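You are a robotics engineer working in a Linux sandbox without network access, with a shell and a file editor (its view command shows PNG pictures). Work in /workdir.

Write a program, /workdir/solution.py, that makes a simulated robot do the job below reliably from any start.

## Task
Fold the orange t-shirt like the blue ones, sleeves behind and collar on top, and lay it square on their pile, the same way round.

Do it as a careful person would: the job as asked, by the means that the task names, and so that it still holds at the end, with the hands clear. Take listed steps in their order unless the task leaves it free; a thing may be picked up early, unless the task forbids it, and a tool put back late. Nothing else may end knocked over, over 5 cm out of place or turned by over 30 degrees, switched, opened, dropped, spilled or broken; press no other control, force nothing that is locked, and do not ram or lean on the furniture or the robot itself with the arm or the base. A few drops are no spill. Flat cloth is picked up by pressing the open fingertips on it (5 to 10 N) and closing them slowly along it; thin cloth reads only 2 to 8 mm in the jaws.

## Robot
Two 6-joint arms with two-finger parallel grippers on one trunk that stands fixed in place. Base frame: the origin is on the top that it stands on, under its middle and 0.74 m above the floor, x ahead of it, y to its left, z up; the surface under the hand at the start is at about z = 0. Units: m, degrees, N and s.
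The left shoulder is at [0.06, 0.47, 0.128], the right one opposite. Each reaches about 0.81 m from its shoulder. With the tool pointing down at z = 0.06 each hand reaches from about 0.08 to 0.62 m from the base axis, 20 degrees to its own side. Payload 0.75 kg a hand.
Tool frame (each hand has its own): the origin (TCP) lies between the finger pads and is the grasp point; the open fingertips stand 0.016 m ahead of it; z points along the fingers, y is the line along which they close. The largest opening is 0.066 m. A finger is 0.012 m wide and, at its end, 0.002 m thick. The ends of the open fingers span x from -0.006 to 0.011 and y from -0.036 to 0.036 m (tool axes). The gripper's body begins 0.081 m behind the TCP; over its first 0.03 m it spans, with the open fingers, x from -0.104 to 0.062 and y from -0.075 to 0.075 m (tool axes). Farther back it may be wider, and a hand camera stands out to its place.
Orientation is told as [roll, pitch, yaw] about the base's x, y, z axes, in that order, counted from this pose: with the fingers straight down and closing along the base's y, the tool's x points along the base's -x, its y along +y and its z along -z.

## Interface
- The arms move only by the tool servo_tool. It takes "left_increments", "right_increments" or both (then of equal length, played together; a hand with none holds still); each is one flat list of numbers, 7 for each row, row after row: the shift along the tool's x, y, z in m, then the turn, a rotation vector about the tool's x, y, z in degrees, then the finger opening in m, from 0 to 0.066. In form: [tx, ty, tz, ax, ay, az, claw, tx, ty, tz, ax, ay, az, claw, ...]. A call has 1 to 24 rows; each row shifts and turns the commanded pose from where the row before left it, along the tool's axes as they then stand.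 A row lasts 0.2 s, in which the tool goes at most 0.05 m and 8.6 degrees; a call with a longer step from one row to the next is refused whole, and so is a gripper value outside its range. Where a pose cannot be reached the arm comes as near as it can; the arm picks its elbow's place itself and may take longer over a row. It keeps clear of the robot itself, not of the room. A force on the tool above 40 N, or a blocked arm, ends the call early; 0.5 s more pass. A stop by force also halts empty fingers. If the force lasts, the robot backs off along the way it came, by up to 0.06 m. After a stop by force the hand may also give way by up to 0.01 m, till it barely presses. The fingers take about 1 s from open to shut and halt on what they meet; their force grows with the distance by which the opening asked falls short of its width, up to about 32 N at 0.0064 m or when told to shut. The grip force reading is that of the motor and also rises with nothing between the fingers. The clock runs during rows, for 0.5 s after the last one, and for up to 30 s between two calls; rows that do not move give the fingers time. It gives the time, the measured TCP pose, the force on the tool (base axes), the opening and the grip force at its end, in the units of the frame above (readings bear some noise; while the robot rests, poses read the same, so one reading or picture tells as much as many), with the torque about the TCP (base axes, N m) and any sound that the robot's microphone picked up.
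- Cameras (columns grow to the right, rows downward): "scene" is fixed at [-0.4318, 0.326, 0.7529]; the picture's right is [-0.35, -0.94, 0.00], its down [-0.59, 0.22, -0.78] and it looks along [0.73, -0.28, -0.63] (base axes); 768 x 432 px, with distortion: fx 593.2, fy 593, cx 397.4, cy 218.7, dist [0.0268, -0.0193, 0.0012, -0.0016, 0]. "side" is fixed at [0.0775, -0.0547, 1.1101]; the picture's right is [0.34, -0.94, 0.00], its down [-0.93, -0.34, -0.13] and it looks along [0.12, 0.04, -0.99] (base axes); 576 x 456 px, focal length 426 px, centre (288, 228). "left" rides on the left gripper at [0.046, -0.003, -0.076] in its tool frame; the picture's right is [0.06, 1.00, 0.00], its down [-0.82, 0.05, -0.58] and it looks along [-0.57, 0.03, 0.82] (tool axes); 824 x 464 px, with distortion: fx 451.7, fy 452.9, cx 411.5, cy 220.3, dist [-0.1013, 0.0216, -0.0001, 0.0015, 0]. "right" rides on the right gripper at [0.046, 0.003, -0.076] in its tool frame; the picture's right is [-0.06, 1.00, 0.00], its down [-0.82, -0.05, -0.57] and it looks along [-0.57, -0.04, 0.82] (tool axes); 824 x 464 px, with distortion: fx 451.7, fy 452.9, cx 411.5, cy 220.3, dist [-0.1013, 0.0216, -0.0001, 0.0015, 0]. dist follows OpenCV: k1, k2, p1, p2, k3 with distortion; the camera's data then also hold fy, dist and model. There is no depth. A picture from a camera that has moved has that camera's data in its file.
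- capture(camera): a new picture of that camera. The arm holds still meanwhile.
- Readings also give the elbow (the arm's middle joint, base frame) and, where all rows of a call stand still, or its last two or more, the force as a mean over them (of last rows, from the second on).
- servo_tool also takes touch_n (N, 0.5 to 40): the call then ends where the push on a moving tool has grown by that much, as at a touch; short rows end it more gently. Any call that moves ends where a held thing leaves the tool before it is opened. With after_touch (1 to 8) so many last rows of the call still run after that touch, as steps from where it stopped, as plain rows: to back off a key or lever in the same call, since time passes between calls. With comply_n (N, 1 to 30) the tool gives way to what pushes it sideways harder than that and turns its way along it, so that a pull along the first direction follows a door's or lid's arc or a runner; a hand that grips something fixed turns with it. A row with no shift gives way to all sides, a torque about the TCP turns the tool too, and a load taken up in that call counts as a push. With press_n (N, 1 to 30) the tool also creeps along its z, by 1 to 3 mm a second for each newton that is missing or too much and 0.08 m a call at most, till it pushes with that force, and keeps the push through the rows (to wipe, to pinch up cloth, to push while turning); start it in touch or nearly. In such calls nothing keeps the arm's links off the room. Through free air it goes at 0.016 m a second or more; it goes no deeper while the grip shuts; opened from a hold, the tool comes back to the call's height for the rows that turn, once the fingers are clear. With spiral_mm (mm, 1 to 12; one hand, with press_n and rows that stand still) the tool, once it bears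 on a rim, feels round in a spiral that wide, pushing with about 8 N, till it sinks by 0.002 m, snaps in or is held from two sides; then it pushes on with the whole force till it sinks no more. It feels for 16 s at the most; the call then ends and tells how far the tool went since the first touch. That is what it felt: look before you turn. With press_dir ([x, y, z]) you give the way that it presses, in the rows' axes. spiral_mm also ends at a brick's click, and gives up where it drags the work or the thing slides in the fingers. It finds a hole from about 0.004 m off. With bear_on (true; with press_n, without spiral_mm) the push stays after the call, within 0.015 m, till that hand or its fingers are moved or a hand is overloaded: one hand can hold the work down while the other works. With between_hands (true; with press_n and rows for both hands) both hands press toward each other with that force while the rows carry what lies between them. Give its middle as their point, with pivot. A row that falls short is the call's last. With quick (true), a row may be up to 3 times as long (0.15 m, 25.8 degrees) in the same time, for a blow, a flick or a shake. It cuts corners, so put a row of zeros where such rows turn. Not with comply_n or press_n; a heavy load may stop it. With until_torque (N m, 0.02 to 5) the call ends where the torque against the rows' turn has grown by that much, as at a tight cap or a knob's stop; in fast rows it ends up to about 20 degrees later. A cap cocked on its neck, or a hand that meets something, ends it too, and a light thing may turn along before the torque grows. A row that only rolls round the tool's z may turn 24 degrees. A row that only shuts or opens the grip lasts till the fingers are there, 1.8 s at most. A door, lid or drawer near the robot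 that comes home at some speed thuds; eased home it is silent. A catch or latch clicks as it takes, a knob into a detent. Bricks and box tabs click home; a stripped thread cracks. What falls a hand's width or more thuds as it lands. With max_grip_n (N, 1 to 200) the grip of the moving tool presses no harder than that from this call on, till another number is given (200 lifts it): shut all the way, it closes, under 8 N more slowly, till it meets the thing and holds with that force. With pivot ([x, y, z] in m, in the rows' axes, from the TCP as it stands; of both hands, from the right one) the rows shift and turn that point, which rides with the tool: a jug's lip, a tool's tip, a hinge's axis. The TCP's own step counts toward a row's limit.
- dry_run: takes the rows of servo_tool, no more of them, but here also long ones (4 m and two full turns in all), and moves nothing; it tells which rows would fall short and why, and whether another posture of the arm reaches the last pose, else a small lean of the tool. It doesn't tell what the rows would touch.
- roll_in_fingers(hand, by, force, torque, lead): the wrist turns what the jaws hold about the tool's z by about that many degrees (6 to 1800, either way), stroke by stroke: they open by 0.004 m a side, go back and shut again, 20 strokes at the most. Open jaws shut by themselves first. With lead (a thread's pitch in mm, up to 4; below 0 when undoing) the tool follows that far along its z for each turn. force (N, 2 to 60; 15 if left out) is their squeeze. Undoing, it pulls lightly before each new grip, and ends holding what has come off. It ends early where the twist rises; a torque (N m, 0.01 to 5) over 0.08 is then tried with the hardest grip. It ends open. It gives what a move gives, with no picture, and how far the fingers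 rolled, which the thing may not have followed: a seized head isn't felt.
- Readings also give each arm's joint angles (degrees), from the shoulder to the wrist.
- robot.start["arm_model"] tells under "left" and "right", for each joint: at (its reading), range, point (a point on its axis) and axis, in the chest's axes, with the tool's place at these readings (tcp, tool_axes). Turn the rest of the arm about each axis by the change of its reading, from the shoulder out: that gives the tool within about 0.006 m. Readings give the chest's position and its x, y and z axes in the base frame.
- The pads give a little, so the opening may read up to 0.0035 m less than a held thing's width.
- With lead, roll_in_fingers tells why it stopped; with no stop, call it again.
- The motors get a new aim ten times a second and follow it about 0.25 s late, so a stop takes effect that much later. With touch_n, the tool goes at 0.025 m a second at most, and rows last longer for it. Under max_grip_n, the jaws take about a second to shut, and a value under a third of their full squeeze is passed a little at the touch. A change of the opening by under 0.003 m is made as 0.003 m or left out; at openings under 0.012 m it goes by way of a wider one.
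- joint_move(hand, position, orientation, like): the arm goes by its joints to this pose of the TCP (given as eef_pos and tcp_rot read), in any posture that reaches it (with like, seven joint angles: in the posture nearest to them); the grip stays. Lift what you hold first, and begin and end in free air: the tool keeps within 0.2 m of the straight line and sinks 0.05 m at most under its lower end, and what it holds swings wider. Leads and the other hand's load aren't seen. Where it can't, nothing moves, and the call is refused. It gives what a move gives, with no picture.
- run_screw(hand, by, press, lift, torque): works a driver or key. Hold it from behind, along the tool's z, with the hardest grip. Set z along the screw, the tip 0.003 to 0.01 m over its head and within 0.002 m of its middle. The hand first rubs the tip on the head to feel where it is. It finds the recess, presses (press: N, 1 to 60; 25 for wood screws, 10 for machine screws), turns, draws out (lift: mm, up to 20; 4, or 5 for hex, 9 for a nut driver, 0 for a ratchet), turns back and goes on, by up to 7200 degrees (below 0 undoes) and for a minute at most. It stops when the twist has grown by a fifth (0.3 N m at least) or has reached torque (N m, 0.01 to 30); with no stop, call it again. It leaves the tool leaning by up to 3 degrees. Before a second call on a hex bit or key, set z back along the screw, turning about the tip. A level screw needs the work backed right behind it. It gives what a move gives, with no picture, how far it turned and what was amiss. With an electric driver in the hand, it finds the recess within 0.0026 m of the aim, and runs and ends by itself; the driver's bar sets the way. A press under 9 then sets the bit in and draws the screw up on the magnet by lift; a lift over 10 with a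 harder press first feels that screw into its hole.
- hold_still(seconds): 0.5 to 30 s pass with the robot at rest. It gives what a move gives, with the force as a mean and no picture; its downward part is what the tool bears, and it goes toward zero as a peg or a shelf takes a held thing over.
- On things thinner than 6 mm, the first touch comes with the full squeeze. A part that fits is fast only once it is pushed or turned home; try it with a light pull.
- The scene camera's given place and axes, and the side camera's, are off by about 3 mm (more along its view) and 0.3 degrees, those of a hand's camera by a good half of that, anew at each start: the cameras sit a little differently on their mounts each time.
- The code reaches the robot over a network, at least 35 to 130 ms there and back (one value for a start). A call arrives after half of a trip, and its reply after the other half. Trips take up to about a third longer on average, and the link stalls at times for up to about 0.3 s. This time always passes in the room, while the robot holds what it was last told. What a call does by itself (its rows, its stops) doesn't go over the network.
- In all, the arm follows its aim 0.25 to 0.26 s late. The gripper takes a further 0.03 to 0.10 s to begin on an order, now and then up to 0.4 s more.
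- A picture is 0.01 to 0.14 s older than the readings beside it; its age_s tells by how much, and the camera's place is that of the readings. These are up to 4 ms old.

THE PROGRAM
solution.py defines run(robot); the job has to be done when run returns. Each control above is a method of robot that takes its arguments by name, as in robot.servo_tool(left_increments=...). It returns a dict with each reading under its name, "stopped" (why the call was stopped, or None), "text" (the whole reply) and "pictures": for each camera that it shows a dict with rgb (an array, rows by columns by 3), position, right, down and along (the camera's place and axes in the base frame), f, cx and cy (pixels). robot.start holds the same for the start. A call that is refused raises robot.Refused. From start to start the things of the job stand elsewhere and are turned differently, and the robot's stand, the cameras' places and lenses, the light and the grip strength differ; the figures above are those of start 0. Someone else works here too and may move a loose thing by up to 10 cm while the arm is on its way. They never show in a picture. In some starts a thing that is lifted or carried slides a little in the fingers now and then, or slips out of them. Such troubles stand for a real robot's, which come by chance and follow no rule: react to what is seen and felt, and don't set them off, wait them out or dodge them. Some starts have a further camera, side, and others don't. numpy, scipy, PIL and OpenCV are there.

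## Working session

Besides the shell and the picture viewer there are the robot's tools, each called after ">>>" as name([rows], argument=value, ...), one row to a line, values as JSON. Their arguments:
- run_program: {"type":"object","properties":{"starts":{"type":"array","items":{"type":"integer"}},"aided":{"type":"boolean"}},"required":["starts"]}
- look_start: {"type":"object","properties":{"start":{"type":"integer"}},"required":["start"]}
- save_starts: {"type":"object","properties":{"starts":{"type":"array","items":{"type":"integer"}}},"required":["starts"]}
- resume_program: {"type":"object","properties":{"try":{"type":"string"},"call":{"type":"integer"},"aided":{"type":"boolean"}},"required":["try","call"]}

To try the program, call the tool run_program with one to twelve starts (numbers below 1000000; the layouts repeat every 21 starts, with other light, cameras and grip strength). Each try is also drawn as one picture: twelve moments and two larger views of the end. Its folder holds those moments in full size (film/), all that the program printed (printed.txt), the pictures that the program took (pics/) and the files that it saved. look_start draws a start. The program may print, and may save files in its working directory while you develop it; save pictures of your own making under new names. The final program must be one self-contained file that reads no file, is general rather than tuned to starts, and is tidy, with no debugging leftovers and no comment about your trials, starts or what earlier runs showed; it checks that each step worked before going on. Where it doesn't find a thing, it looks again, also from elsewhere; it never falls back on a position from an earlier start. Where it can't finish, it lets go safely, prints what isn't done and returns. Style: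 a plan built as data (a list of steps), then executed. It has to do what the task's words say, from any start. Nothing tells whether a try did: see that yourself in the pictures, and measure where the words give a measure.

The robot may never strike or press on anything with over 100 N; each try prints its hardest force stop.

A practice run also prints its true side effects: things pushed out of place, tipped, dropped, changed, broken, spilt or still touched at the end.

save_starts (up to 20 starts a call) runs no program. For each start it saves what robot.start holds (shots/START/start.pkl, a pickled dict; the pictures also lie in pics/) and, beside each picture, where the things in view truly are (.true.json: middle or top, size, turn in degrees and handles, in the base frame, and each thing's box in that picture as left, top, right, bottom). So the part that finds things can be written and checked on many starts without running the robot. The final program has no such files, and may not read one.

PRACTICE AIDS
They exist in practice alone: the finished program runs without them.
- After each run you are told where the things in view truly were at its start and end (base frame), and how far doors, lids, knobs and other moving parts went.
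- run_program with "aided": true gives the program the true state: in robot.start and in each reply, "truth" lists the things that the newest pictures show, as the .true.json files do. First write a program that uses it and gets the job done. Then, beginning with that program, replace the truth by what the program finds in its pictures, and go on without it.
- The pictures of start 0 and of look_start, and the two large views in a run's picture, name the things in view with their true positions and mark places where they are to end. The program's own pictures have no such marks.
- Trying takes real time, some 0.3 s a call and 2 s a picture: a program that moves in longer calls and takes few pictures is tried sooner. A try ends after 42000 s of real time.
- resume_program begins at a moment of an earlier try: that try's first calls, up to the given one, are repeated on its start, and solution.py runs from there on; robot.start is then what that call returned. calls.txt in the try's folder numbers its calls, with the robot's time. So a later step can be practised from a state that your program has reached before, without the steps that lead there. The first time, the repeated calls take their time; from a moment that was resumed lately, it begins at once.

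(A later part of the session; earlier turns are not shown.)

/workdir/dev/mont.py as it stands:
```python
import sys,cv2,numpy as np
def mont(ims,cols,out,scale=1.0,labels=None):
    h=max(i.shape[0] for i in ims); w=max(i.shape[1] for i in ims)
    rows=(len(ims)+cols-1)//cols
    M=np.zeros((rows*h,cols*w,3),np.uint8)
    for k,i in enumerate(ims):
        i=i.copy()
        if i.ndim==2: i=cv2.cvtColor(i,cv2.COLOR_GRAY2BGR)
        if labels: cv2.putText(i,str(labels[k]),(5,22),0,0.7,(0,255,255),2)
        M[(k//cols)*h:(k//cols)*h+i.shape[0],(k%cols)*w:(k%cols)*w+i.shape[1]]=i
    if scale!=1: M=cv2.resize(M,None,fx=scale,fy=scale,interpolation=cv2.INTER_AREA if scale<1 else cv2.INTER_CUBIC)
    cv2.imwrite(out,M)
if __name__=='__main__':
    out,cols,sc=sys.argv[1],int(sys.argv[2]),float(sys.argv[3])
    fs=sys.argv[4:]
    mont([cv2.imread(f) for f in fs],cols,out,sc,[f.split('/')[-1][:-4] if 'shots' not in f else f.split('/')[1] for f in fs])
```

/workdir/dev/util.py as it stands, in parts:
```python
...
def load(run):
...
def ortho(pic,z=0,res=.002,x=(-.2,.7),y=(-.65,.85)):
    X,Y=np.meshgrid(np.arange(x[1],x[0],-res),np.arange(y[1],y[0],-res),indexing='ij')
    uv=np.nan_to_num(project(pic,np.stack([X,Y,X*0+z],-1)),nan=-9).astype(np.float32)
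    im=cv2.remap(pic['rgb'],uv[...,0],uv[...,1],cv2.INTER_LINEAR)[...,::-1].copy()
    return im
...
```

```bash
cd /workdir; cat > dev/logwrap.py <<'E'
import pickle as _pickle, time as _time, os as _os
_LOG=open('log.txt','w'); _T0=_time.time()
START_NO=int(_os.getcwd().split('start')[-1].split('_')[0]) if 'start' in _os.getcwd() else 0
def log(*a): print(*a,file=_LOG,flush=True)
class Logged:
    """development only: records each call and reply"""
    STD=('time:','left_','right_','chest','left joints','right joints','stops so far')
    def __init__(s,r): s._r=r; s.start=r.start; s.Refused=r.Refused; s._n=0; s._f=open('log.pkl','wb'); s.truth=None; s.t=0; s._w('start',{},r.start)
    def _w(s,name,kw,rep):
        d={k:v for k,v in rep.items() if k!='pictures'}
        if rep.get('pictures'):
            import cv2
            d['pictures']={c:{k:(v if k!='rgb' else cv2.imencode('.png',v)[1]) for k,v in p.items()} for c,p in rep['pictures'].items()}
        for o in rep.get('truth') or []:
            if 'orange' in o['name']: s.truth=o
            if 'blue' in o['name'] and o['centre'][2]>.02: s.pile=o
        s.t=rep.get('time',s.t)
        _pickle.dump((s._n,name,kw,d),s._f); s._f.flush()
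    def mark(s,tag,**kw):
        _pickle.dump((s._n,'mark',tag,dict(kw,truth_now=s.truth)),s._f); s._f.flush()
        o=s.truth
        log('#%d t=%.1f real=%.0f'%(s._n,s.t,_time.time()-_T0),tag,('hem %s slv %s neck %s open %s'%(o['own_corners'][:2],o['own_corners'][2:],o['neck'],o['lies_open'])) if o else '')
    def __getattr__(s,name):
        f=getattr(s._r,name)
        def g(**kw):
            try: rep=f(**kw)
            except s.Refused as e:
                log('  #%d %s REFUSED %s'%(s._n+1,name,e)); raise
            s._n+=1; s._w(name,kw,rep)
            ex=[l for l in rep['text'].split('\n') if not l.startswith(s.STD)]
            if ex and name!='capture': log('  !! #%d %s: %s'%(s._n,name,' | '.join(ex)))
            return rep
        return g
E
cat > dev/lib2.py <<'E'
import numpy as np, cv2
from scipy.spatial.transform import Rotation as Rot
from scipy import ndimage as ndi
np.set_printoptions(precision=3,suppress=True,linewidth=200)
cv2.setNumThreads(1)
R0=np.diag([-1.,1,-1])
SH={'left':np.array([.06,.47,.128]),'right':np.array([.06,-.47,.128])}
UP,FORE,HAND=np.hypot(.3,.0596),.3,.2
def rpy2R(r): return Rot.from_euler('xyz',r,degrees=True).as_matrix()@R0
def azim(h,v): v=np.asarray(v); return np.arctan2(v[...,1]-SH[h][1],v[...,0]-SH[h][0])
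def axes(h,v):
    v=np.asarray(v,float)
    return (Rot.from_rotvec(azim(h,v)[...,None]*[0,0,1.])*Rot.from_euler('YXZ',v[...,3:6]*[-1,1,1],degrees=True)).as_matrix()@R0
def angles(h,p,R):
    a=(Rot.from_euler('z',-azim(h,p))*Rot.from_matrix(R@R0)).as_euler('YXZ',degrees=True)
    return np.array([-a[0],a[1],a[2]])
def least_tilt(h,P,reach=.59):
    P=np.atleast_2d(P); t=np.radians(np.arange(-20,121,.5))
    r=np.hypot(*(P[:,:2]-SH[h][:2]).T)[:,None]-HAND*np.sin(t); z=P[:,2:3]-SH[h][2]+HAND*np.cos(t)
    d=np.hypot(r,z); fore=np.arctan2(z,r)-np.arccos(np.clip((FORE**2+d*d-UP**2)/(2*FORE*d),-1,1))
    bad=np.maximum((d-reach)*500,np.degrees(fore-t)+90-120)
    return np.degrees(t[np.argmin(np.maximum(bad,0)+t*1e-3,1)])
def V(p,t=0,s=0,o=0,l=0): return np.array([*p,t,l,s,o],float)
def unit(v): v=np.asarray(v,float); return v/(np.linalg.norm(v)+1e-12)
def project(pic,P):
    d=np.asarray(P,float)-pic['position']
    z=d@pic['along']; z=np.where(z>1e-3,z,np.nan); x=d@pic['right']/z; y=d@pic['down']/z
    if 'dist' in pic:
        k1,k2,p1,p2,k3=pic['dist']; r=x*x+y*y; g=np.where(r<2,1+k1*r+k2*r*r+k3*r**3,np.nan)
        x,y=x*g+2*p1*x*y+p2*(r+2*x*x),y*g+p1*(r+2*y*y)+2*p2*x*y
    return np.stack([x*pic['f']+pic['cx'],y*pic.get('fy',pic['f'])+pic['cy']],-1)
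RES=.002; XM,YM=.66,.6; NX,NY=380,560
GX,GY=np.meshgrid(XM-RES*np.arange(NX),YM-RES*np.arange(NY),indexing='ij')
def cell(p): p=np.asarray(p); return np.stack([(YM-p[...,1])/RES,(XM-p[...,0])/RES],-1)
def place(c): c=np.asarray(c,float); return np.stack([XM-c[...,1]*RES,YM-c[...,0]*RES],-1)
def rectify(pic,z=0):
    uv=np.nan_to_num(project(pic,np.stack([GX,GY,GX*0+z],-1)),nan=-9).astype(np.float32)
    return cv2.remap(pic['rgb'],uv[...,0],uv[...,1],cv2.INTER_LINEAR)
def orange(rgb):
    f=rgb.astype(np.float32); m=((f[...,0]-f[...,1])/(f.sum(-1)+30)>.17)
    lab,n=ndi.label(m)
    return ndi.binary_fill_holes(lab==1+np.argmax(ndi.sum(m,lab,range(1,n+1)))) if n else m
def outline(m): return place(max(cv2.findContours(m.astype(np.uint8),cv2.RETR_EXTERNAL,cv2.CHAIN_APPROX_NONE)[0],key=len)[:,0])
def inward(m,p,d=.018,r=.035):
    w=m&(np.hypot(GX-p[0],GY-p[1])<r)
    if not w.any(): return np.array(p[:2]),np.array([1.,0])
    u=unit([GX[w].mean()-p[0],GY[w].mean()-p[1]]); return np.array(p[:2])+u*d,u
PARK={'left':V([.25,.62,.3],20,0,.066),'right':V([.27,-.55,.3],20,0,.066)}
class Bot:
    def __init__(s,robot):
        s.r=robot; s.last=robot.start; s.cmd={h:s.pose(h) for h in SH}
    def pose(s,h):
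        p=np.array(s.last[h+'_eef_pos'])
        return np.r_[p,angles(h,p,rpy2R(s.last[h+'_tcp_rot'])),min(.066,s.last[h+'_opening'])]
    def show(s,tag='',hands=SH):
        L=s.last
        for h in hands:
            v=s.pose(h)
            log('    %s t=%.1f'%(tag,L['time']),h,v[:3],np.round(v[3:6]),'err mm',np.round((v-s.cmd[h])[:3]*1000,1),'F',L[h+'_wrist_force'],'op',L[h+'_opening'],L[h+'_gripper_force'])
    def play(s,tracks,**kw):
        n=max(len(t) for t in tracks.values()); rows={}
        for h,t in tracks.items():
            t=np.array([s.cmd[h]]+list(t)+[t[-1]]*(n-len(t))); R=Rot.from_matrix(axes(h,t))
            rows[h]=np.c_[R[:-1].inv().apply(np.diff(t[:,:3],axis=0)),(R[:-1].inv()*R[1:]).as_rotvec(degrees=True),np.clip(t[1:,6],0,.066)]
            s.cmd[h]=t[-1]
        for k in range(0,n,24):
            s.last=s.r.servo_tool(**{h+'_increments':rows[h][k:k+24].ravel().tolist() for h in rows},**kw)
            if s.last['stopped'] or 'out of reach' in s.last['text']:
                for h in rows: s.cmd[h]=np.r_[s.pose(h)[:6],s.cmd[h][6]]
                return False
        return True
    def track(s,ways,speed=.048,turn=8.3):
        P={h:np.array([s.cmd[h]]+[np.array(w,float) for w in ws]) for h,ws in ways.items()}
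        m=max(len(p) for p in P.values())-1; u=np.linspace(0,m,m*30+1)
        D={h:np.stack([np.interp(u,np.arange(len(p)),p[:,i]) for i in range(7)],1) for h,p in P.items()}
        cost=np.zeros(len(u)-1)
        for h,d in D.items():
            d[1:,3]=np.maximum(d[:,3],least_tilt(h,d))[1:]
            R=Rot.from_matrix(axes(h,d))
            cost=np.max([cost,np.linalg.norm(np.diff(d[:,:3],axis=0),axis=1)/speed,np.degrees((R[:-1].inv()*R[1:]).magnitude())/turn,np.abs(np.diff(d[:,6]))/.022],0)
        c=np.r_[0,np.cumsum(cost+1e-9)]
        if c[-1]>2: w=np.ones(int(np.ceil(c[-1]+1.0))); w[0]=w[-1]=.5
        else: w=np.ones(max(1,int(np.ceil(c[-1]))))
        at=np.cumsum(w)/w.sum()*c[-1]
        return {h:np.stack([np.interp(at,c,d[:,i]) for i in range(7)],1) for h,d in D.items()}
    def move(s,ways,speed=.048,turn=8.3,wait=0,**kw):
        t=s.track(ways,speed,turn)
        return s.play({h:list(v)+[v[-1]]*wait for h,v in t.items()},**kw)
    def cap(s,c): return s.r.capture(camera=c)['pictures'][c]
    def attitude(s,h,p,along=None):
        """tilt, lean, spin with level fingertips whose gap runs along `along`"""
        need=max(0,least_tilt(h,np.array([p[0],p[1],.035]),.585)[0]); az=azim(h,p)
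        d=0 if along is None else (np.arctan2(along[1],along[0])-az+np.pi/2)%np.pi-np.pi/2
        if need>0:
            lim=np.arccos(min(1,np.sin(np.radians(need))/np.sin(np.radians(50))))*.8; d=np.clip(d,-lim,lim)
        t=np.arcsin(min(.82,np.sin(np.radians(need))/max(np.cos(d),1e-3)))
        return angles(h,p,Rot.from_euler('ZY',[az+d,-t]).as_matrix()@R0)
    def pinch(s,goals,w=.04,force=11,look=True):
        near={}
        for h,(p,along) in goals.items():
            g=np.r_[p[:2],0,s.attitude(h,p,along),w]; g[:3]+=-axes(h,g)[:,2]*.016+[0,0,.012]; near[h]=g
        s.move({h:[np.r_[g[:2],max(.13,min(.2,s.cmd[h][2])),g[3:]],g+[0,0,.05,0,0,0,0]] for h,g in near.items()})
        for h in near:
            if look: s.cap(h)
            near[h][:2]-=.7*(s.pose(h)-s.cmd[h])[:2]
        s.move({h:[g-[0,0,.008,0,0,0,0]] for h,g in near.items()},speed=.02)
        for k in range(5):
            s.show('press',near); step={}
            for h in near:
                F=s.last[h+'_wrist_force'][2]; r=np.hypot(*(s.cmd[h]-np.r_[SH[h],0,0,0,0])[:2])
                if F<force-2.5: step[h]=[s.cmd[h]-[0,0,np.clip((force-F)*r*r/280+.001,.003,.014),0,0,0,0]]
            if not step: break
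            s.play(step)
        s.play({h:[np.r_[s.cmd[h][:6],0]] for h in near}); s.show('shut',near)
        s.move({h:[s.cmd[h]+[0,0,.06,0,0,0,0]] for h in near},speed=.03); s.show('lifted',near)
        return all(s.last[h+'_opening']>.0005 for h in near)
    def release(s,hands,w=.035):
        s.play({h:[np.r_[s.cmd[h][:6],w]] for h in hands})
        s.move({h:[s.cmd[h]+np.r_[-axes(h,s.cmd[h])[:,2]*.05+[0,0,.04],0,0,0,0],s.cmd[h]+np.r_[-axes(h,s.cmd[h])[:,2]*.08+[0,0,.12],0,0,0,0],PARK[h]] for h in hands})
E
cat dev/logwrap.py dev/lib2.py > solution.py; cat >> solution.py <<'E'
def look(b,tag):
    b.move({'left':[V([.36,.22,.48],38,165,.066)]},speed=.1,turn=20,quick=True); b.cap('left')
    b.move({'left':[PARK['left']]},speed=.1,turn=20,quick=True)
    pic=b.cap('side'); b.r.mark(tag); return orange(rectify(pic,.005))
def hang_lay(b):
    A=np.array([.17,.31]); B=np.array([.49,-.09])
    b.move({'left':[V([.22,.22,.35],20),V([*A,.58],45)]},wait=1); b.show('hang',['left']); b.cap('scene'); b.r.mark('hang')
    b.move({'left':[V([*B,.04],40)]}); b.show('laid',['left'])
    b.release(['left']); return B
def two(b,m,i,j,D,L,out):
    pts=np.array(b.r.truth['own_corners'])[[i,j],:2]; pts=pts[np.argsort(-pts[:,1]+pts[:,0]*.3)]
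    if not b.pinch({h:inward(m,p) for h,p in zip(SH,pts)}):
        b.release(SH); return False
    yc=.15; x0,x1=(.13,.5) if out else (.48,.14)
    def at(x,z,d=D,t=0): return {'left':V([x,yc+d/2,z],t),'right':V([x,yc-d/2,z],t)}
    up={h:b.cmd[h]+[0,0,.15,0,0,0,0] for h in SH}
    xs=.2 if out else .42
    ways=[up,at(xs,L+.03,D,20)]
    b.move({h:[w[h] for w in ways] for h in SH},wait=1); b.show('hang2'); b.cap('scene'); b.r.mark('hang2')
    ways=[at(x0,L-.04,D,20),at((x0+x1*3)/4,.09),at(x1,.035)]
    b.move({h:[w[h] for w in ways] for h in SH}); b.show('laid2')
    b.release(SH); return True
def run(robot):
    robot=Logged(robot); b=Bot(robot)
    b.move({h:[PARK[h]] for h in SH})
    m=orange(rectify(b.cap('side'),.01)); c=outline(m)
    a=START_NO*2.4; d=np.array([np.cos(a),np.sin(a)])
    if d[0]<0 and c[:,0].min()<.08: d[0]*=-1
    for k in range(3):
        p=c[np.argmax(c@d)]
        if b.pinch({'left':inward(m,p,.02+.01*k)}): break
    B=hang_lay(b); m=look(b,'lay1')
    for k in range(3):
        c=outline(m); p=c[np.argmax(np.linalg.norm(c-B,axis=1))]
        if b.pinch({'left':inward(m,p,.02+.01*k)}): break
    B=hang_lay(b); m=look(b,'lay2')
    for rnd in range(3):
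        pts=np.array(robot.truth['own_corners'])[:,:2]; c=outline(m)
        hull=place(cv2.convexHull(cell(c).astype(np.float32))[:,0])
        depth=[np.linalg.norm(hull-p,axis=1).min() for p in pts]
        opts=[(0,1,.27,.42,-.02),(2,3,.42,.36,0),(0,2,.29,.38,0),(1,3,.29,.38,0)]
        i,j,D,L,_=min([o for o in opts if np.linalg.norm(pts[o[0]]-pts[o[1]])>.1],key=lambda o:max(depth[o[0]],depth[o[1]])+o[4]*(rnd>0))
        log('pair',i,j,np.array(depth))
        two(b,m,i,j,D,L,(START_NO+rnd)%2==0); m=look(b,'two%d'%rnd)
E
python3 - <<'E'
import sys; sys.path.insert(0,'dev')
log=print
exec(open('dev/lib2.py').read())
for h,p in (('left',[.36,.22,.48]),('left',[.17,.31,.58]),('left',[.49,-.09,.04]),('left',[.13,.36,.32]),('left',[.14,.36,.035]),('right',[.42,.015,.45]),('right',[.48,.015,.38]),('right',[.5,.015,.035])):
    print(h,p,least_tilt(h,np.array(p)))
E
```

```text
left [0.36, 0.22, 0.48] [33.5]
left [0.17, 0.31, 0.58] [47.5]
left [0.49, -0.09, 0.04] [37.5]
left [0.13, 0.36, 0.32] [-8.5]
left [0.14, 0.36, 0.035] [-20.]
right [0.42, 0.015, 0.45] [64.]
right [0.48, 0.015, 0.38] [59.]
right [0.5, 0.015, 0.035] [21.5]
```

>>> run_program(starts=[0,1,2,5,6,7,8,9,10,12,15,17], aided=true)

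```text
start 0: the program ran to its end; ended at 156 s after 87 calls; force stops 0; side effects: none; picture: runs/007_start0/film.png
truly, at the start (base frame, m): orange t-shirt middle [0.158, 0.187, 0.028], its own corners (two of the hem, then the upper outer ends) [[0.125, 0.147, 0.002], [0.131, 0.208, 0.002], [0.089, 0.219, 0.01], [0.189, 0.125, 0.001]], the middle of its top edge [0.211, 0.22, 0.016], 20% lying open; folded blue t-shirt middle [0.259, -0.218, 0.031], turned -107.0 degrees; folded blue t-shirt middle [0.258, -0.214, 0.01], turned -109.0 degrees; shallow washing basket middle [0.48, 0.65, 0.03], turned -90.0 degrees
truly, at the end (base frame, m): orange t-shirt middle [0.323, 0.12, 0.007], its own corners (two of the hem, then the upper outer ends) [[0.513, 0.288, 0.008], [0.467, 0.01, 0.002], [0.248, -0.011, 0.001], [0.185, 0.321, 0.008]], the middle of its top edge [0.151, 0.099, 0.002], 76% lying open; shallow washing basket middle [0.48, 0.65, 0.03], turned -90.0 degrees; folded blue t-shirt middle [0.259, -0.218, 0.031], turned -107.0 degrees; folded blue t-shirt middle [0.258, -0.214, 0.01], turned -109.0 degrees

start 1: the program ran to its end; ended at 158 s after 96 calls; force stops 1, the hardest at 64 N; side effects: none; picture: runs/007_start1/film.png
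truly, at the start (base frame, m): orange t-shirt middle [0.12, 0.149, 0.028], its own corners (two of the hem, then the upper outer ends) [[0.072, 0.13, 0.002], [0.106, 0.181, 0.002], [0.073, 0.21, 0.01], [0.118, 0.08, 0.001]], the middle of its top edge [0.182, 0.154, 0.016], 20% lying open; shallow washing basket middle [0.43, 0.6, 0.03], turned -90.0 degrees; folded blue t-shirt middle [0.073, -0.228, 0.031], turned -75.0 degrees
truly, at the end (base frame, m): orange t-shirt middle [0.234, 0.128, 0.008], its own corners (two of the hem, then the upper outer ends) [[0.415, -0.06, 0.002], [0.39, 0.236, 0.002], [0.135, 0.375, 0.01], [0.113, -0.08, 0.015]], the middle of its top edge [0.188, 0.152, 0.002], 73% lying open; shallow washing basket middle [0.43, 0.6, 0.03], turned -90.0 degrees

start 2: the program ran to its end; ended at 158 s after 81 calls; force stops 1, the hardest at 48 N; side effects: none; picture: runs/007_start2/film.png
truly, at the start (base frame, m): orange t-shirt middle [0.147, 0.06, 0.028], its own corners (two of the hem, then the upper outer ends) [[0.117, 0.018, 0.002], [0.117, 0.08, 0.002], [0.075, 0.087, 0.01], [0.182, 0.001, 0.001]], the middle of its top edge [0.196, 0.098, 0.015], 20% lying open; folded blue t-shirt middle [0.207, -0.188, 0.031], turned -96.0 degrees; folded blue t-shirt middle [0.206, -0.19, 0.01], turned -99.0 degrees; shallow washing basket middle [0.43, 0.6, 0.03], turned -90.0 degrees
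truly, at the end (base frame, m): orange t-shirt middle [0.303, 0.133, 0.011], its own corners (two of the hem, then the upper outer ends) [[0.501, 0.283, 0.003], [0.453, 0.05, 0.002], [0.226, -0.076, 0.001], [0.166, 0.306, 0.001]], the middle of its top edge [0.197, 0.128, 0.002], 67% lying open; shallow washing basket middle [0.43, 0.6, 0.03], turned -90.0 degrees

start 5: the program ran to its end; ended at 147 s after 84 calls; force stops 0; side effects: none; picture: runs/007_start5/film.png
truly, at the start (base frame, m): orange t-shirt middle [0.237, 0.173, 0.028], its own corners (two of the hem, then the upper outer ends) [[0.193, 0.146, 0.002], [0.218, 0.202, 0.002], [0.182, 0.226, 0.01], [0.246, 0.104, 0.001]], the middle of its top edge [0.298, 0.187, 0.016], 20% lying open; folded blue t-shirt middle [0.24, -0.265, 0.031], turned -90.0 degrees; folded blue t-shirt middle [0.239, -0.263, 0.01], turned -92.0 degrees; shallow washing basket middle [0.48, 0.65, 0.03], turned -90.0 degrees
truly, at the end (base frame, m): orange t-shirt middle [0.257, 0.143, 0.007], its own corners (two of the hem, then the upper outer ends) [[0.438, 0.29, 0.002], [0.412, 0.015, 0.002], [0.143, -0.085, 0.004], [0.133, 0.378, 0.008]], the middle of its top edge [0.243, 0.149, 0.004], 70% lying open; shallow washing basket middle [0.48, 0.65, 0.03], turned -90.0 degrees; folded blue t-shirt middle [0.24, -0.265, 0.031], turned -90.0 degrees; folded blue t-shirt middle [0.239, -0.263, 0.01], turned -92.0 degrees

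start 6: the program ran to its end; ended at 144 s after 87 calls; force stops 0; side effects: none; picture: runs/007_start6/film.png
truly, at the start (base frame, m): orange t-shirt middle [0.232, 0.161, 0.028], its own corners (two of the hem, then the upper outer ends) [[0.19, 0.131, 0.002], [0.21, 0.189, 0.002], [0.171, 0.209, 0.01], [0.247, 0.094, 0.001]], the middle of its top edge [0.291, 0.182, 0.016], 20% lying open; shallow washing basket middle [0.48, 0.6, 0.03], turned -90.0 degrees; folded blue t-shirt middle [0.156, -0.177, 0.031], turned -97.0 degrees; folded blue t-shirt middle [0.154, -0.179, 0.01], turned -99.0 degrees
truly, at the end (base frame, m): orange t-shirt middle [0.417, 0.155, 0.007], its own corners (two of the hem, then the upper outer ends) [[0.225, 0.314, 0.008], [0.256, 0.031, 0.002], [0.521, -0.09, 0.014], [0.479, 0.374, 0.028]], the middle of its top edge [0.413, 0.148, 0.006], 69% lying open; shallow washing basket middle [0.48, 0.6, 0.03], turned -90.0 degrees

start 7: the program ran to its end; ended at 138 s after 81 calls; force stops 0; side effects: none; picture: runs/007_start7/film.png
truly, at the start (base frame, m): orange t-shirt middle [0.158, 0.177, 0.028], its own corners (two of the hem, then the upper outer ends) [[0.121, 0.141, 0.002], [0.133, 0.201, 0.002], [0.092, 0.215, 0.01], [0.183, 0.112, 0.001]], the middle of its top edge [0.214, 0.205, 0.015], 20% lying open; shallow washing basket middle [0.48, 0.65, 0.03], turned -90.0 degrees; folded blue t-shirt middle [0.24, -0.138, 0.031], turned -64.0 degrees; folded blue t-shirt middle [0.237, -0.138, 0.01], turned -66.0 degrees
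truly, at the end (base frame, m): orange t-shirt middle [0.394, 0.119, 0.006], its own corners (two of the hem, then the upper outer ends) [[0.185, 0.273, 0.007], [0.199, -0.011, 0.008], [0.499, -0.128, 0.009], [0.489, 0.362, 0.005]], the middle of its top edge [0.562, 0.116, 0.002], 82% lying open; shallow washing basket middle [0.48, 0.65, 0.03], turned -90.0 degrees

start 8: the program ran to its end; ended at 157 s after 83 calls; force stops 0; side effects: child tee is still touched; picture: runs/007_start8/film.png
truly, at the start (base frame, m): orange t-shirt middle [0.148, 0.184, 0.028], its own corners (two of the hem, then the upper outer ends) [[0.115, 0.145, 0.002], [0.121, 0.206, 0.002], [0.079, 0.217, 0.01], [0.178, 0.121, 0.001]], the middle of its top edge [0.201, 0.217, 0.016], 20% lying open; folded blue t-shirt middle [0.199, -0.216, 0.031], turned -62.0 degrees; folded blue t-shirt middle [0.196, -0.217, 0.01], turned -65.0 degrees
truly, at the end (base frame, m): orange t-shirt middle [0.138, 0.035, 0.033], its own corners (two of the hem, then the upper outer ends) [[0.069, 0.066, 0.027], [0.138, -0.025, 0.069], [0.165, -0.022, 0.019], [0.187, 0.159, 0.003]], the middle of its top edge [0.157, -0.071, 0.012], 20% lying open; shallow washing basket middle [0.48, 0.65, 0.03], turned -90.0 degrees; folded blue t-shirt middle [0.199, -0.216, 0.031], turned -62.0 degrees

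start 9: the program ran to its end; ended at 147 s after 81 calls; force stops 0; side effects: none; picture: runs/007_start9/film.png
truly, at the start (base frame, m): orange t-shirt middle [0.23, 0.156, 0.028], its own corners (two of the hem, then the upper outer ends) [[0.181, 0.14, 0.002], [0.218, 0.189, 0.002], [0.187, 0.22, 0.01], [0.224, 0.088, 0.001]], the middle of its top edge [0.292, 0.158, 0.016], 20% lying open; folded blue t-shirt middle [0.192, -0.201, 0.031], turned -108.0 degrees; folded blue t-shirt middle [0.19, -0.196, 0.01], turned -111.0 degrees; shallow washing basket middle [0.48, 0.65, 0.03], turned -90.0 degrees
truly, at the end (base frame, m): orange t-shirt middle [0.257, 0.13, 0.007], its own corners (two of the hem, then the upper outer ends) [[0.128, 0.005, 0.008], [0.158, 0.289, 0.025], [0.417, 0.324, 0.006], [0.31, -0.078, 0.03]], the middle of its top edge [0.444, 0.093, 0.002], 74% lying open; shallow washing basket middle [0.48, 0.65, 0.03], turned -90.0 degrees; folded blue t-shirt middle [0.192, -0.201, 0.031], turned -108.0 degrees

start 10: the program ran to its end; ended at 159 s after 86 calls; force stops 0; side effects: none; picture: runs/007_start10/film.png
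truly, at the start (base frame, m): orange t-shirt middle [0.168, 0.085, 0.028], its own corners (two of the hem, then the upper outer ends) [[0.119, 0.069, 0.002], [0.156, 0.118, 0.002], [0.126, 0.149, 0.01], [0.161, 0.016, 0.001]], the middle of its top edge [0.23, 0.085, 0.016], 20% lying open; folded blue t-shirt middle [0.252, -0.206, 0.031], turned -89.0 degrees; folded blue t-shirt middle [0.251, -0.203, 0.01], turned -92.0 degrees; shallow washing basket middle [0.48, 0.6, 0.03], turned -90.0 degrees
truly, at the end (base frame, m): orange t-shirt middle [0.306, 0.135, 0.008], its own corners (two of the hem, then the upper outer ends) [[0.524, 0.279, 0.002], [0.509, 0.035, 0.005], [0.233, -0.059, 0.001], [0.197, 0.345, 0.009]], the middle of its top edge [0.222, 0.13, 0.002], 75% lying open; shallow washing basket middle [0.48, 0.6, 0.03], turned -90.0 degrees; folded blue t-shirt middle [0.252, -0.206, 0.031], turned -89.0 degrees; folded blue t-shirt middle [0.251, -0.203, 0.01], turned -92.0 degrees

start 12: the program ran to its end; ended at 163 s after 84 calls; force stops 2, the hardest at 75 N; side effects: none; picture: runs/007_start12/film.png
truly, at the start (base frame, m): orange t-shirt middle [0.187, 0.094, 0.028], its own corners (two of the hem, then the upper outer ends) [[0.145, 0.065, 0.002], [0.167, 0.123, 0.002], [0.129, 0.144, 0.01], [0.2, 0.027, 0.001]], the middle of its top edge [0.247, 0.113, 0.015], 20% lying open; shallow washing basket middle [0.43, 0.6, 0.03], turned -90.0 degrees; folded blue t-shirt middle [0.071, -0.226, 0.031], turned -111.0 degrees
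truly, at the end (base frame, m): orange t-shirt middle [0.311, 0.15, 0.009], its own corners (two of the hem, then the upper outer ends) [[0.477, -0.001, 0.001], [0.474, 0.299, 0.009], [0.184, 0.339, 0.004], [0.201, -0.039, 0.001]], the middle of its top edge [0.23, 0.153, 0.002], 71% lying open; shallow washing basket middle [0.43, 0.6, 0.03], turned -90.0 degrees

start 15: the program ran to its end; ended at 162 s after 90 calls; force stops 1, the hardest at 59 N; side effects: none; picture: runs/007_start15/film.png
truly, at the start (base frame, m): orange t-shirt middle [0.167, 0.049, 0.028], its own corners (two of the hem, then the upper outer ends) [[0.124, 0.02, 0.002], [0.145, 0.077, 0.002], [0.107, 0.098, 0.01], [0.18, -0.018, 0.001]], the middle of its top edge [0.226, 0.069, 0.016], 20% lying open; folded blue t-shirt middle [0.165, -0.236, 0.031], turned -86.0 degrees; folded blue t-shirt middle [0.166, -0.231, 0.01], turned -89.0 degrees; shallow washing basket middle [0.43, 0.6, 0.03], turned -90.0 degrees
truly, at the end (base frame, m): orange t-shirt middle [0.259, 0.134, 0.008], its own corners (two of the hem, then the upper outer ends) [[0.463, 0.289, 0.007], [0.384, -0.019, 0.001], [0.14, -0.089, 0.022], [0.136, 0.367, 0.008]], the middle of its top edge [0.107, 0.13, 0.002], 79% lying open; shallow washing basket middle [0.43, 0.6, 0.03], turned -90.0 degrees; folded blue t-shirt middle [0.165, -0.236, 0.031], turned -86.0 degrees; folded blue t-shirt middle [0.166, -0.231, 0.01], turned -89.0 degrees

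start 17: the program ran to its end; ended at 141 s after 85 calls; force stops 1, the hardest at 70 N; side effects: none; picture: runs/007_start17/film.png
truly, at the start (base frame, m): orange t-shirt middle [0.182, 0.132, 0.028], its own corners (two of the hem, then the upper outer ends) [[0.144, 0.097, 0.002], [0.157, 0.157, 0.002], [0.117, 0.172, 0.01], [0.205, 0.067, 0.001]], the middle of its top edge [0.238, 0.159, 0.016], 20% lying open; folded blue t-shirt middle [0.108, -0.205, 0.031], turned -82.0 degrees; shallow washing basket middle [0.43, 0.6, 0.03], turned -90.0 degrees; folded blue t-shirt middle [0.108, -0.197, 0.01], turned -85.0 degrees
truly, at the end (base frame, m): orange t-shirt middle [0.287, 0.152, 0.011], its own corners (two of the hem, then the upper outer ends) [[0.38, 0.192, 0.002], [0.14, 0.345, 0.007], [0.48, 0.264, 0.003], [0.138, -0.026, 0.01]], the middle of its top edge [0.367, 0.037, 0.002], 52% lying open; shallow washing basket middle [0.43, 0.6, 0.03], turned -90.0 degrees
```

```bash
cd /workdir; cat > dev/sheet.py <<'E'
import sys,glob; sys.path.insert(0,'/workdir/dev')
from util import *
XR,YR=(-.05,.65),(-.25,.5)
def px(p,res): return (int(round((YR[1]-p[1])/res)),int(round((XR[1]-p[0])/res)))
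def marks(run,cam='side',res=.002):
    L=load(run); last={}; out=[]
    for n,name,kw,d in L:
        if name=='mark':
            if kw.startswith('hang'): continue
            im=ortho(last[cam],.004,res,XR,YR); t=d.get('truth_now')
            if t:
                for p,c in zip(t['own_corners']+[t['neck']],[(255,0,0),(255,0,0),(0,200,0),(0,200,0),(255,0,255)]): cv2.circle(im,px(p,res),3,c,-1)
            out.append((run.split('start')[-1]+' '+kw,im))
        else: last.update(d.get('pictures') or {})
    return out
if __name__=='__main__':
    runs=sorted(glob.glob('runs/%s_start*'%sys.argv[1]),key=lambda r:int(r.split('start')[-1].split('_')[0]))
    a,b=int(sys.argv[2]),int(sys.argv[3]); rows=[marks(r) for r in runs[a:b]]; n=max(map(len,rows))
    ims=[];lab=[]
    for r in rows:
        r=r+[('',r[0][1]*0)]*(n-len(r)); ims+=[x[1] for x in r]; lab+=[x[0] for x in r]
    mont(ims,n,sys.argv[4],float(sys.argv[5]) if len(sys.argv)>5 else 1,lab)
E
python3 dev/sheet.py 007 0 6 view/a.png 0.8; python3 dev/sheet.py 007 6 12 view/b.png 0.8; grep -h '!!' runs/007*/log.txt | cut -c1-220; tail -qn1 runs/007*/log.txt | cut -c1-30
```

```text
  !! #64 servo_tool: left hand out of reach, approached as far as the arm can: row 14 (row 14: the arm would meet the robot's body; short by 0.007 m and 2.0 degrees)
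  !! #72 servo_tool: stopped in row 14 (left hand): the force on the tool passed its limit at 64 N (the readings are from after the stop); the commanded pose is now the measured one
  !! #90 servo_tool: left hand out of reach, approached as far as the arm can: row 14 (row 14: the arm would meet the robot's body; short by 0.004 m and 1.0 degrees)
  !! #63 servo_tool: left hand out of reach, approached as far as the arm can: row 14 (row 14: the arm would meet the robot's body; short by 0.004 m and 1.0 degrees)
  !! #44 servo_tool: stopped in row 14 (left hand): the force on the tool passed its limit at 75 N (the readings are from after the stop); the commanded pose is now the measured one
  !! #62 servo_tool: left hand out of reach, approached as far as the arm can: row 14 (row 14: the arm would meet the robot's body; short by 0.008 m and 2.0 degrees)
  !! #78 servo_tool: stopped in row 15 (left hand): the force on the tool passed its limit at 43 N (the readings are from after the stop); the commanded pose is now the measured one
  !! #65 servo_tool: stopped in row 14 (left hand): the force on the tool passed its limit at 59 N (the readings are from after the stop); the commanded pose is now the measured one
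  !! #84 servo_tool: left hand out of reach, approached as far as the arm can: row 14 (row 14: the arm would meet the robot's body; short by 0.004 m and 1.0 degrees)
  !! #61 servo_tool: stopped in row 14 (left hand): the force on the tool passed its limit at 70 N (the readings are from after the stop); the commanded pose is now the measured one
  !! #43 servo_tool: stopped in row 14 (left hand): the force on the tool passed its limit at 48 N (the readings are from after the stop); the commanded pose is now the measured one
  !! #60 servo_tool: left hand out of reach, approached as far as the arm can: row 14 (row 14: the arm would meet the robot's body; short by 0.006 m and 2.0 degrees)
  !! #78 servo_tool: left hand out of reach, approached as far as the arm can: row 14 (row 14: the arm would meet the robot's body; short by 0.005 m and 1.0 degrees)
  !! #71 servo_tool: left hand out of reach, approached as far as the arm can: row 4 (row 4: the arm would meet the robot's body; short by 0.006 m and 0.0 degrees)
  !! #75 servo_tool: left hand out of reach, approached as far as the arm can: row 1 (row 1: the arm would meet the robot's body; short by 0.003 m and 0.0 degrees)
  !! #78 servo_tool: stopped in row 1 (left hand): the arm was blocked (hand on the robot's body); the commanded pose is now the measured one
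  !! #77 servo_tool: stopped in row 5 (left hand): the held thing left the tool; the commanded pose is now the measured one
  !! #43 servo_tool: left hand out of reach, approached as far as the arm can: row 14 (row 14: the arm would meet the robot's body; short by 0.006 m and 2.0 degrees)
#87 t=156.1 real=1724 two2 hem
#96 t=157.7 real=1721 two2 hem
#86 t=158.9 real=1718 two2 hem
#84 t=162.7 real=1791 two2 hem
#90 t=161.8 real=1704 two2 hem
#85 t=141.1 real=1632 two2 hem
#81 t=157.5 real=1801 two2 hem
#84 t=146.8 real=1710 two2 hem
#87 t=144.4 real=1651 two2 hem
#81 t=138.2 real=1608 two2 hem
#83 t=156.5 real=1801 two2 hem
#81 t=146.7 real=1699 two2 hem
```

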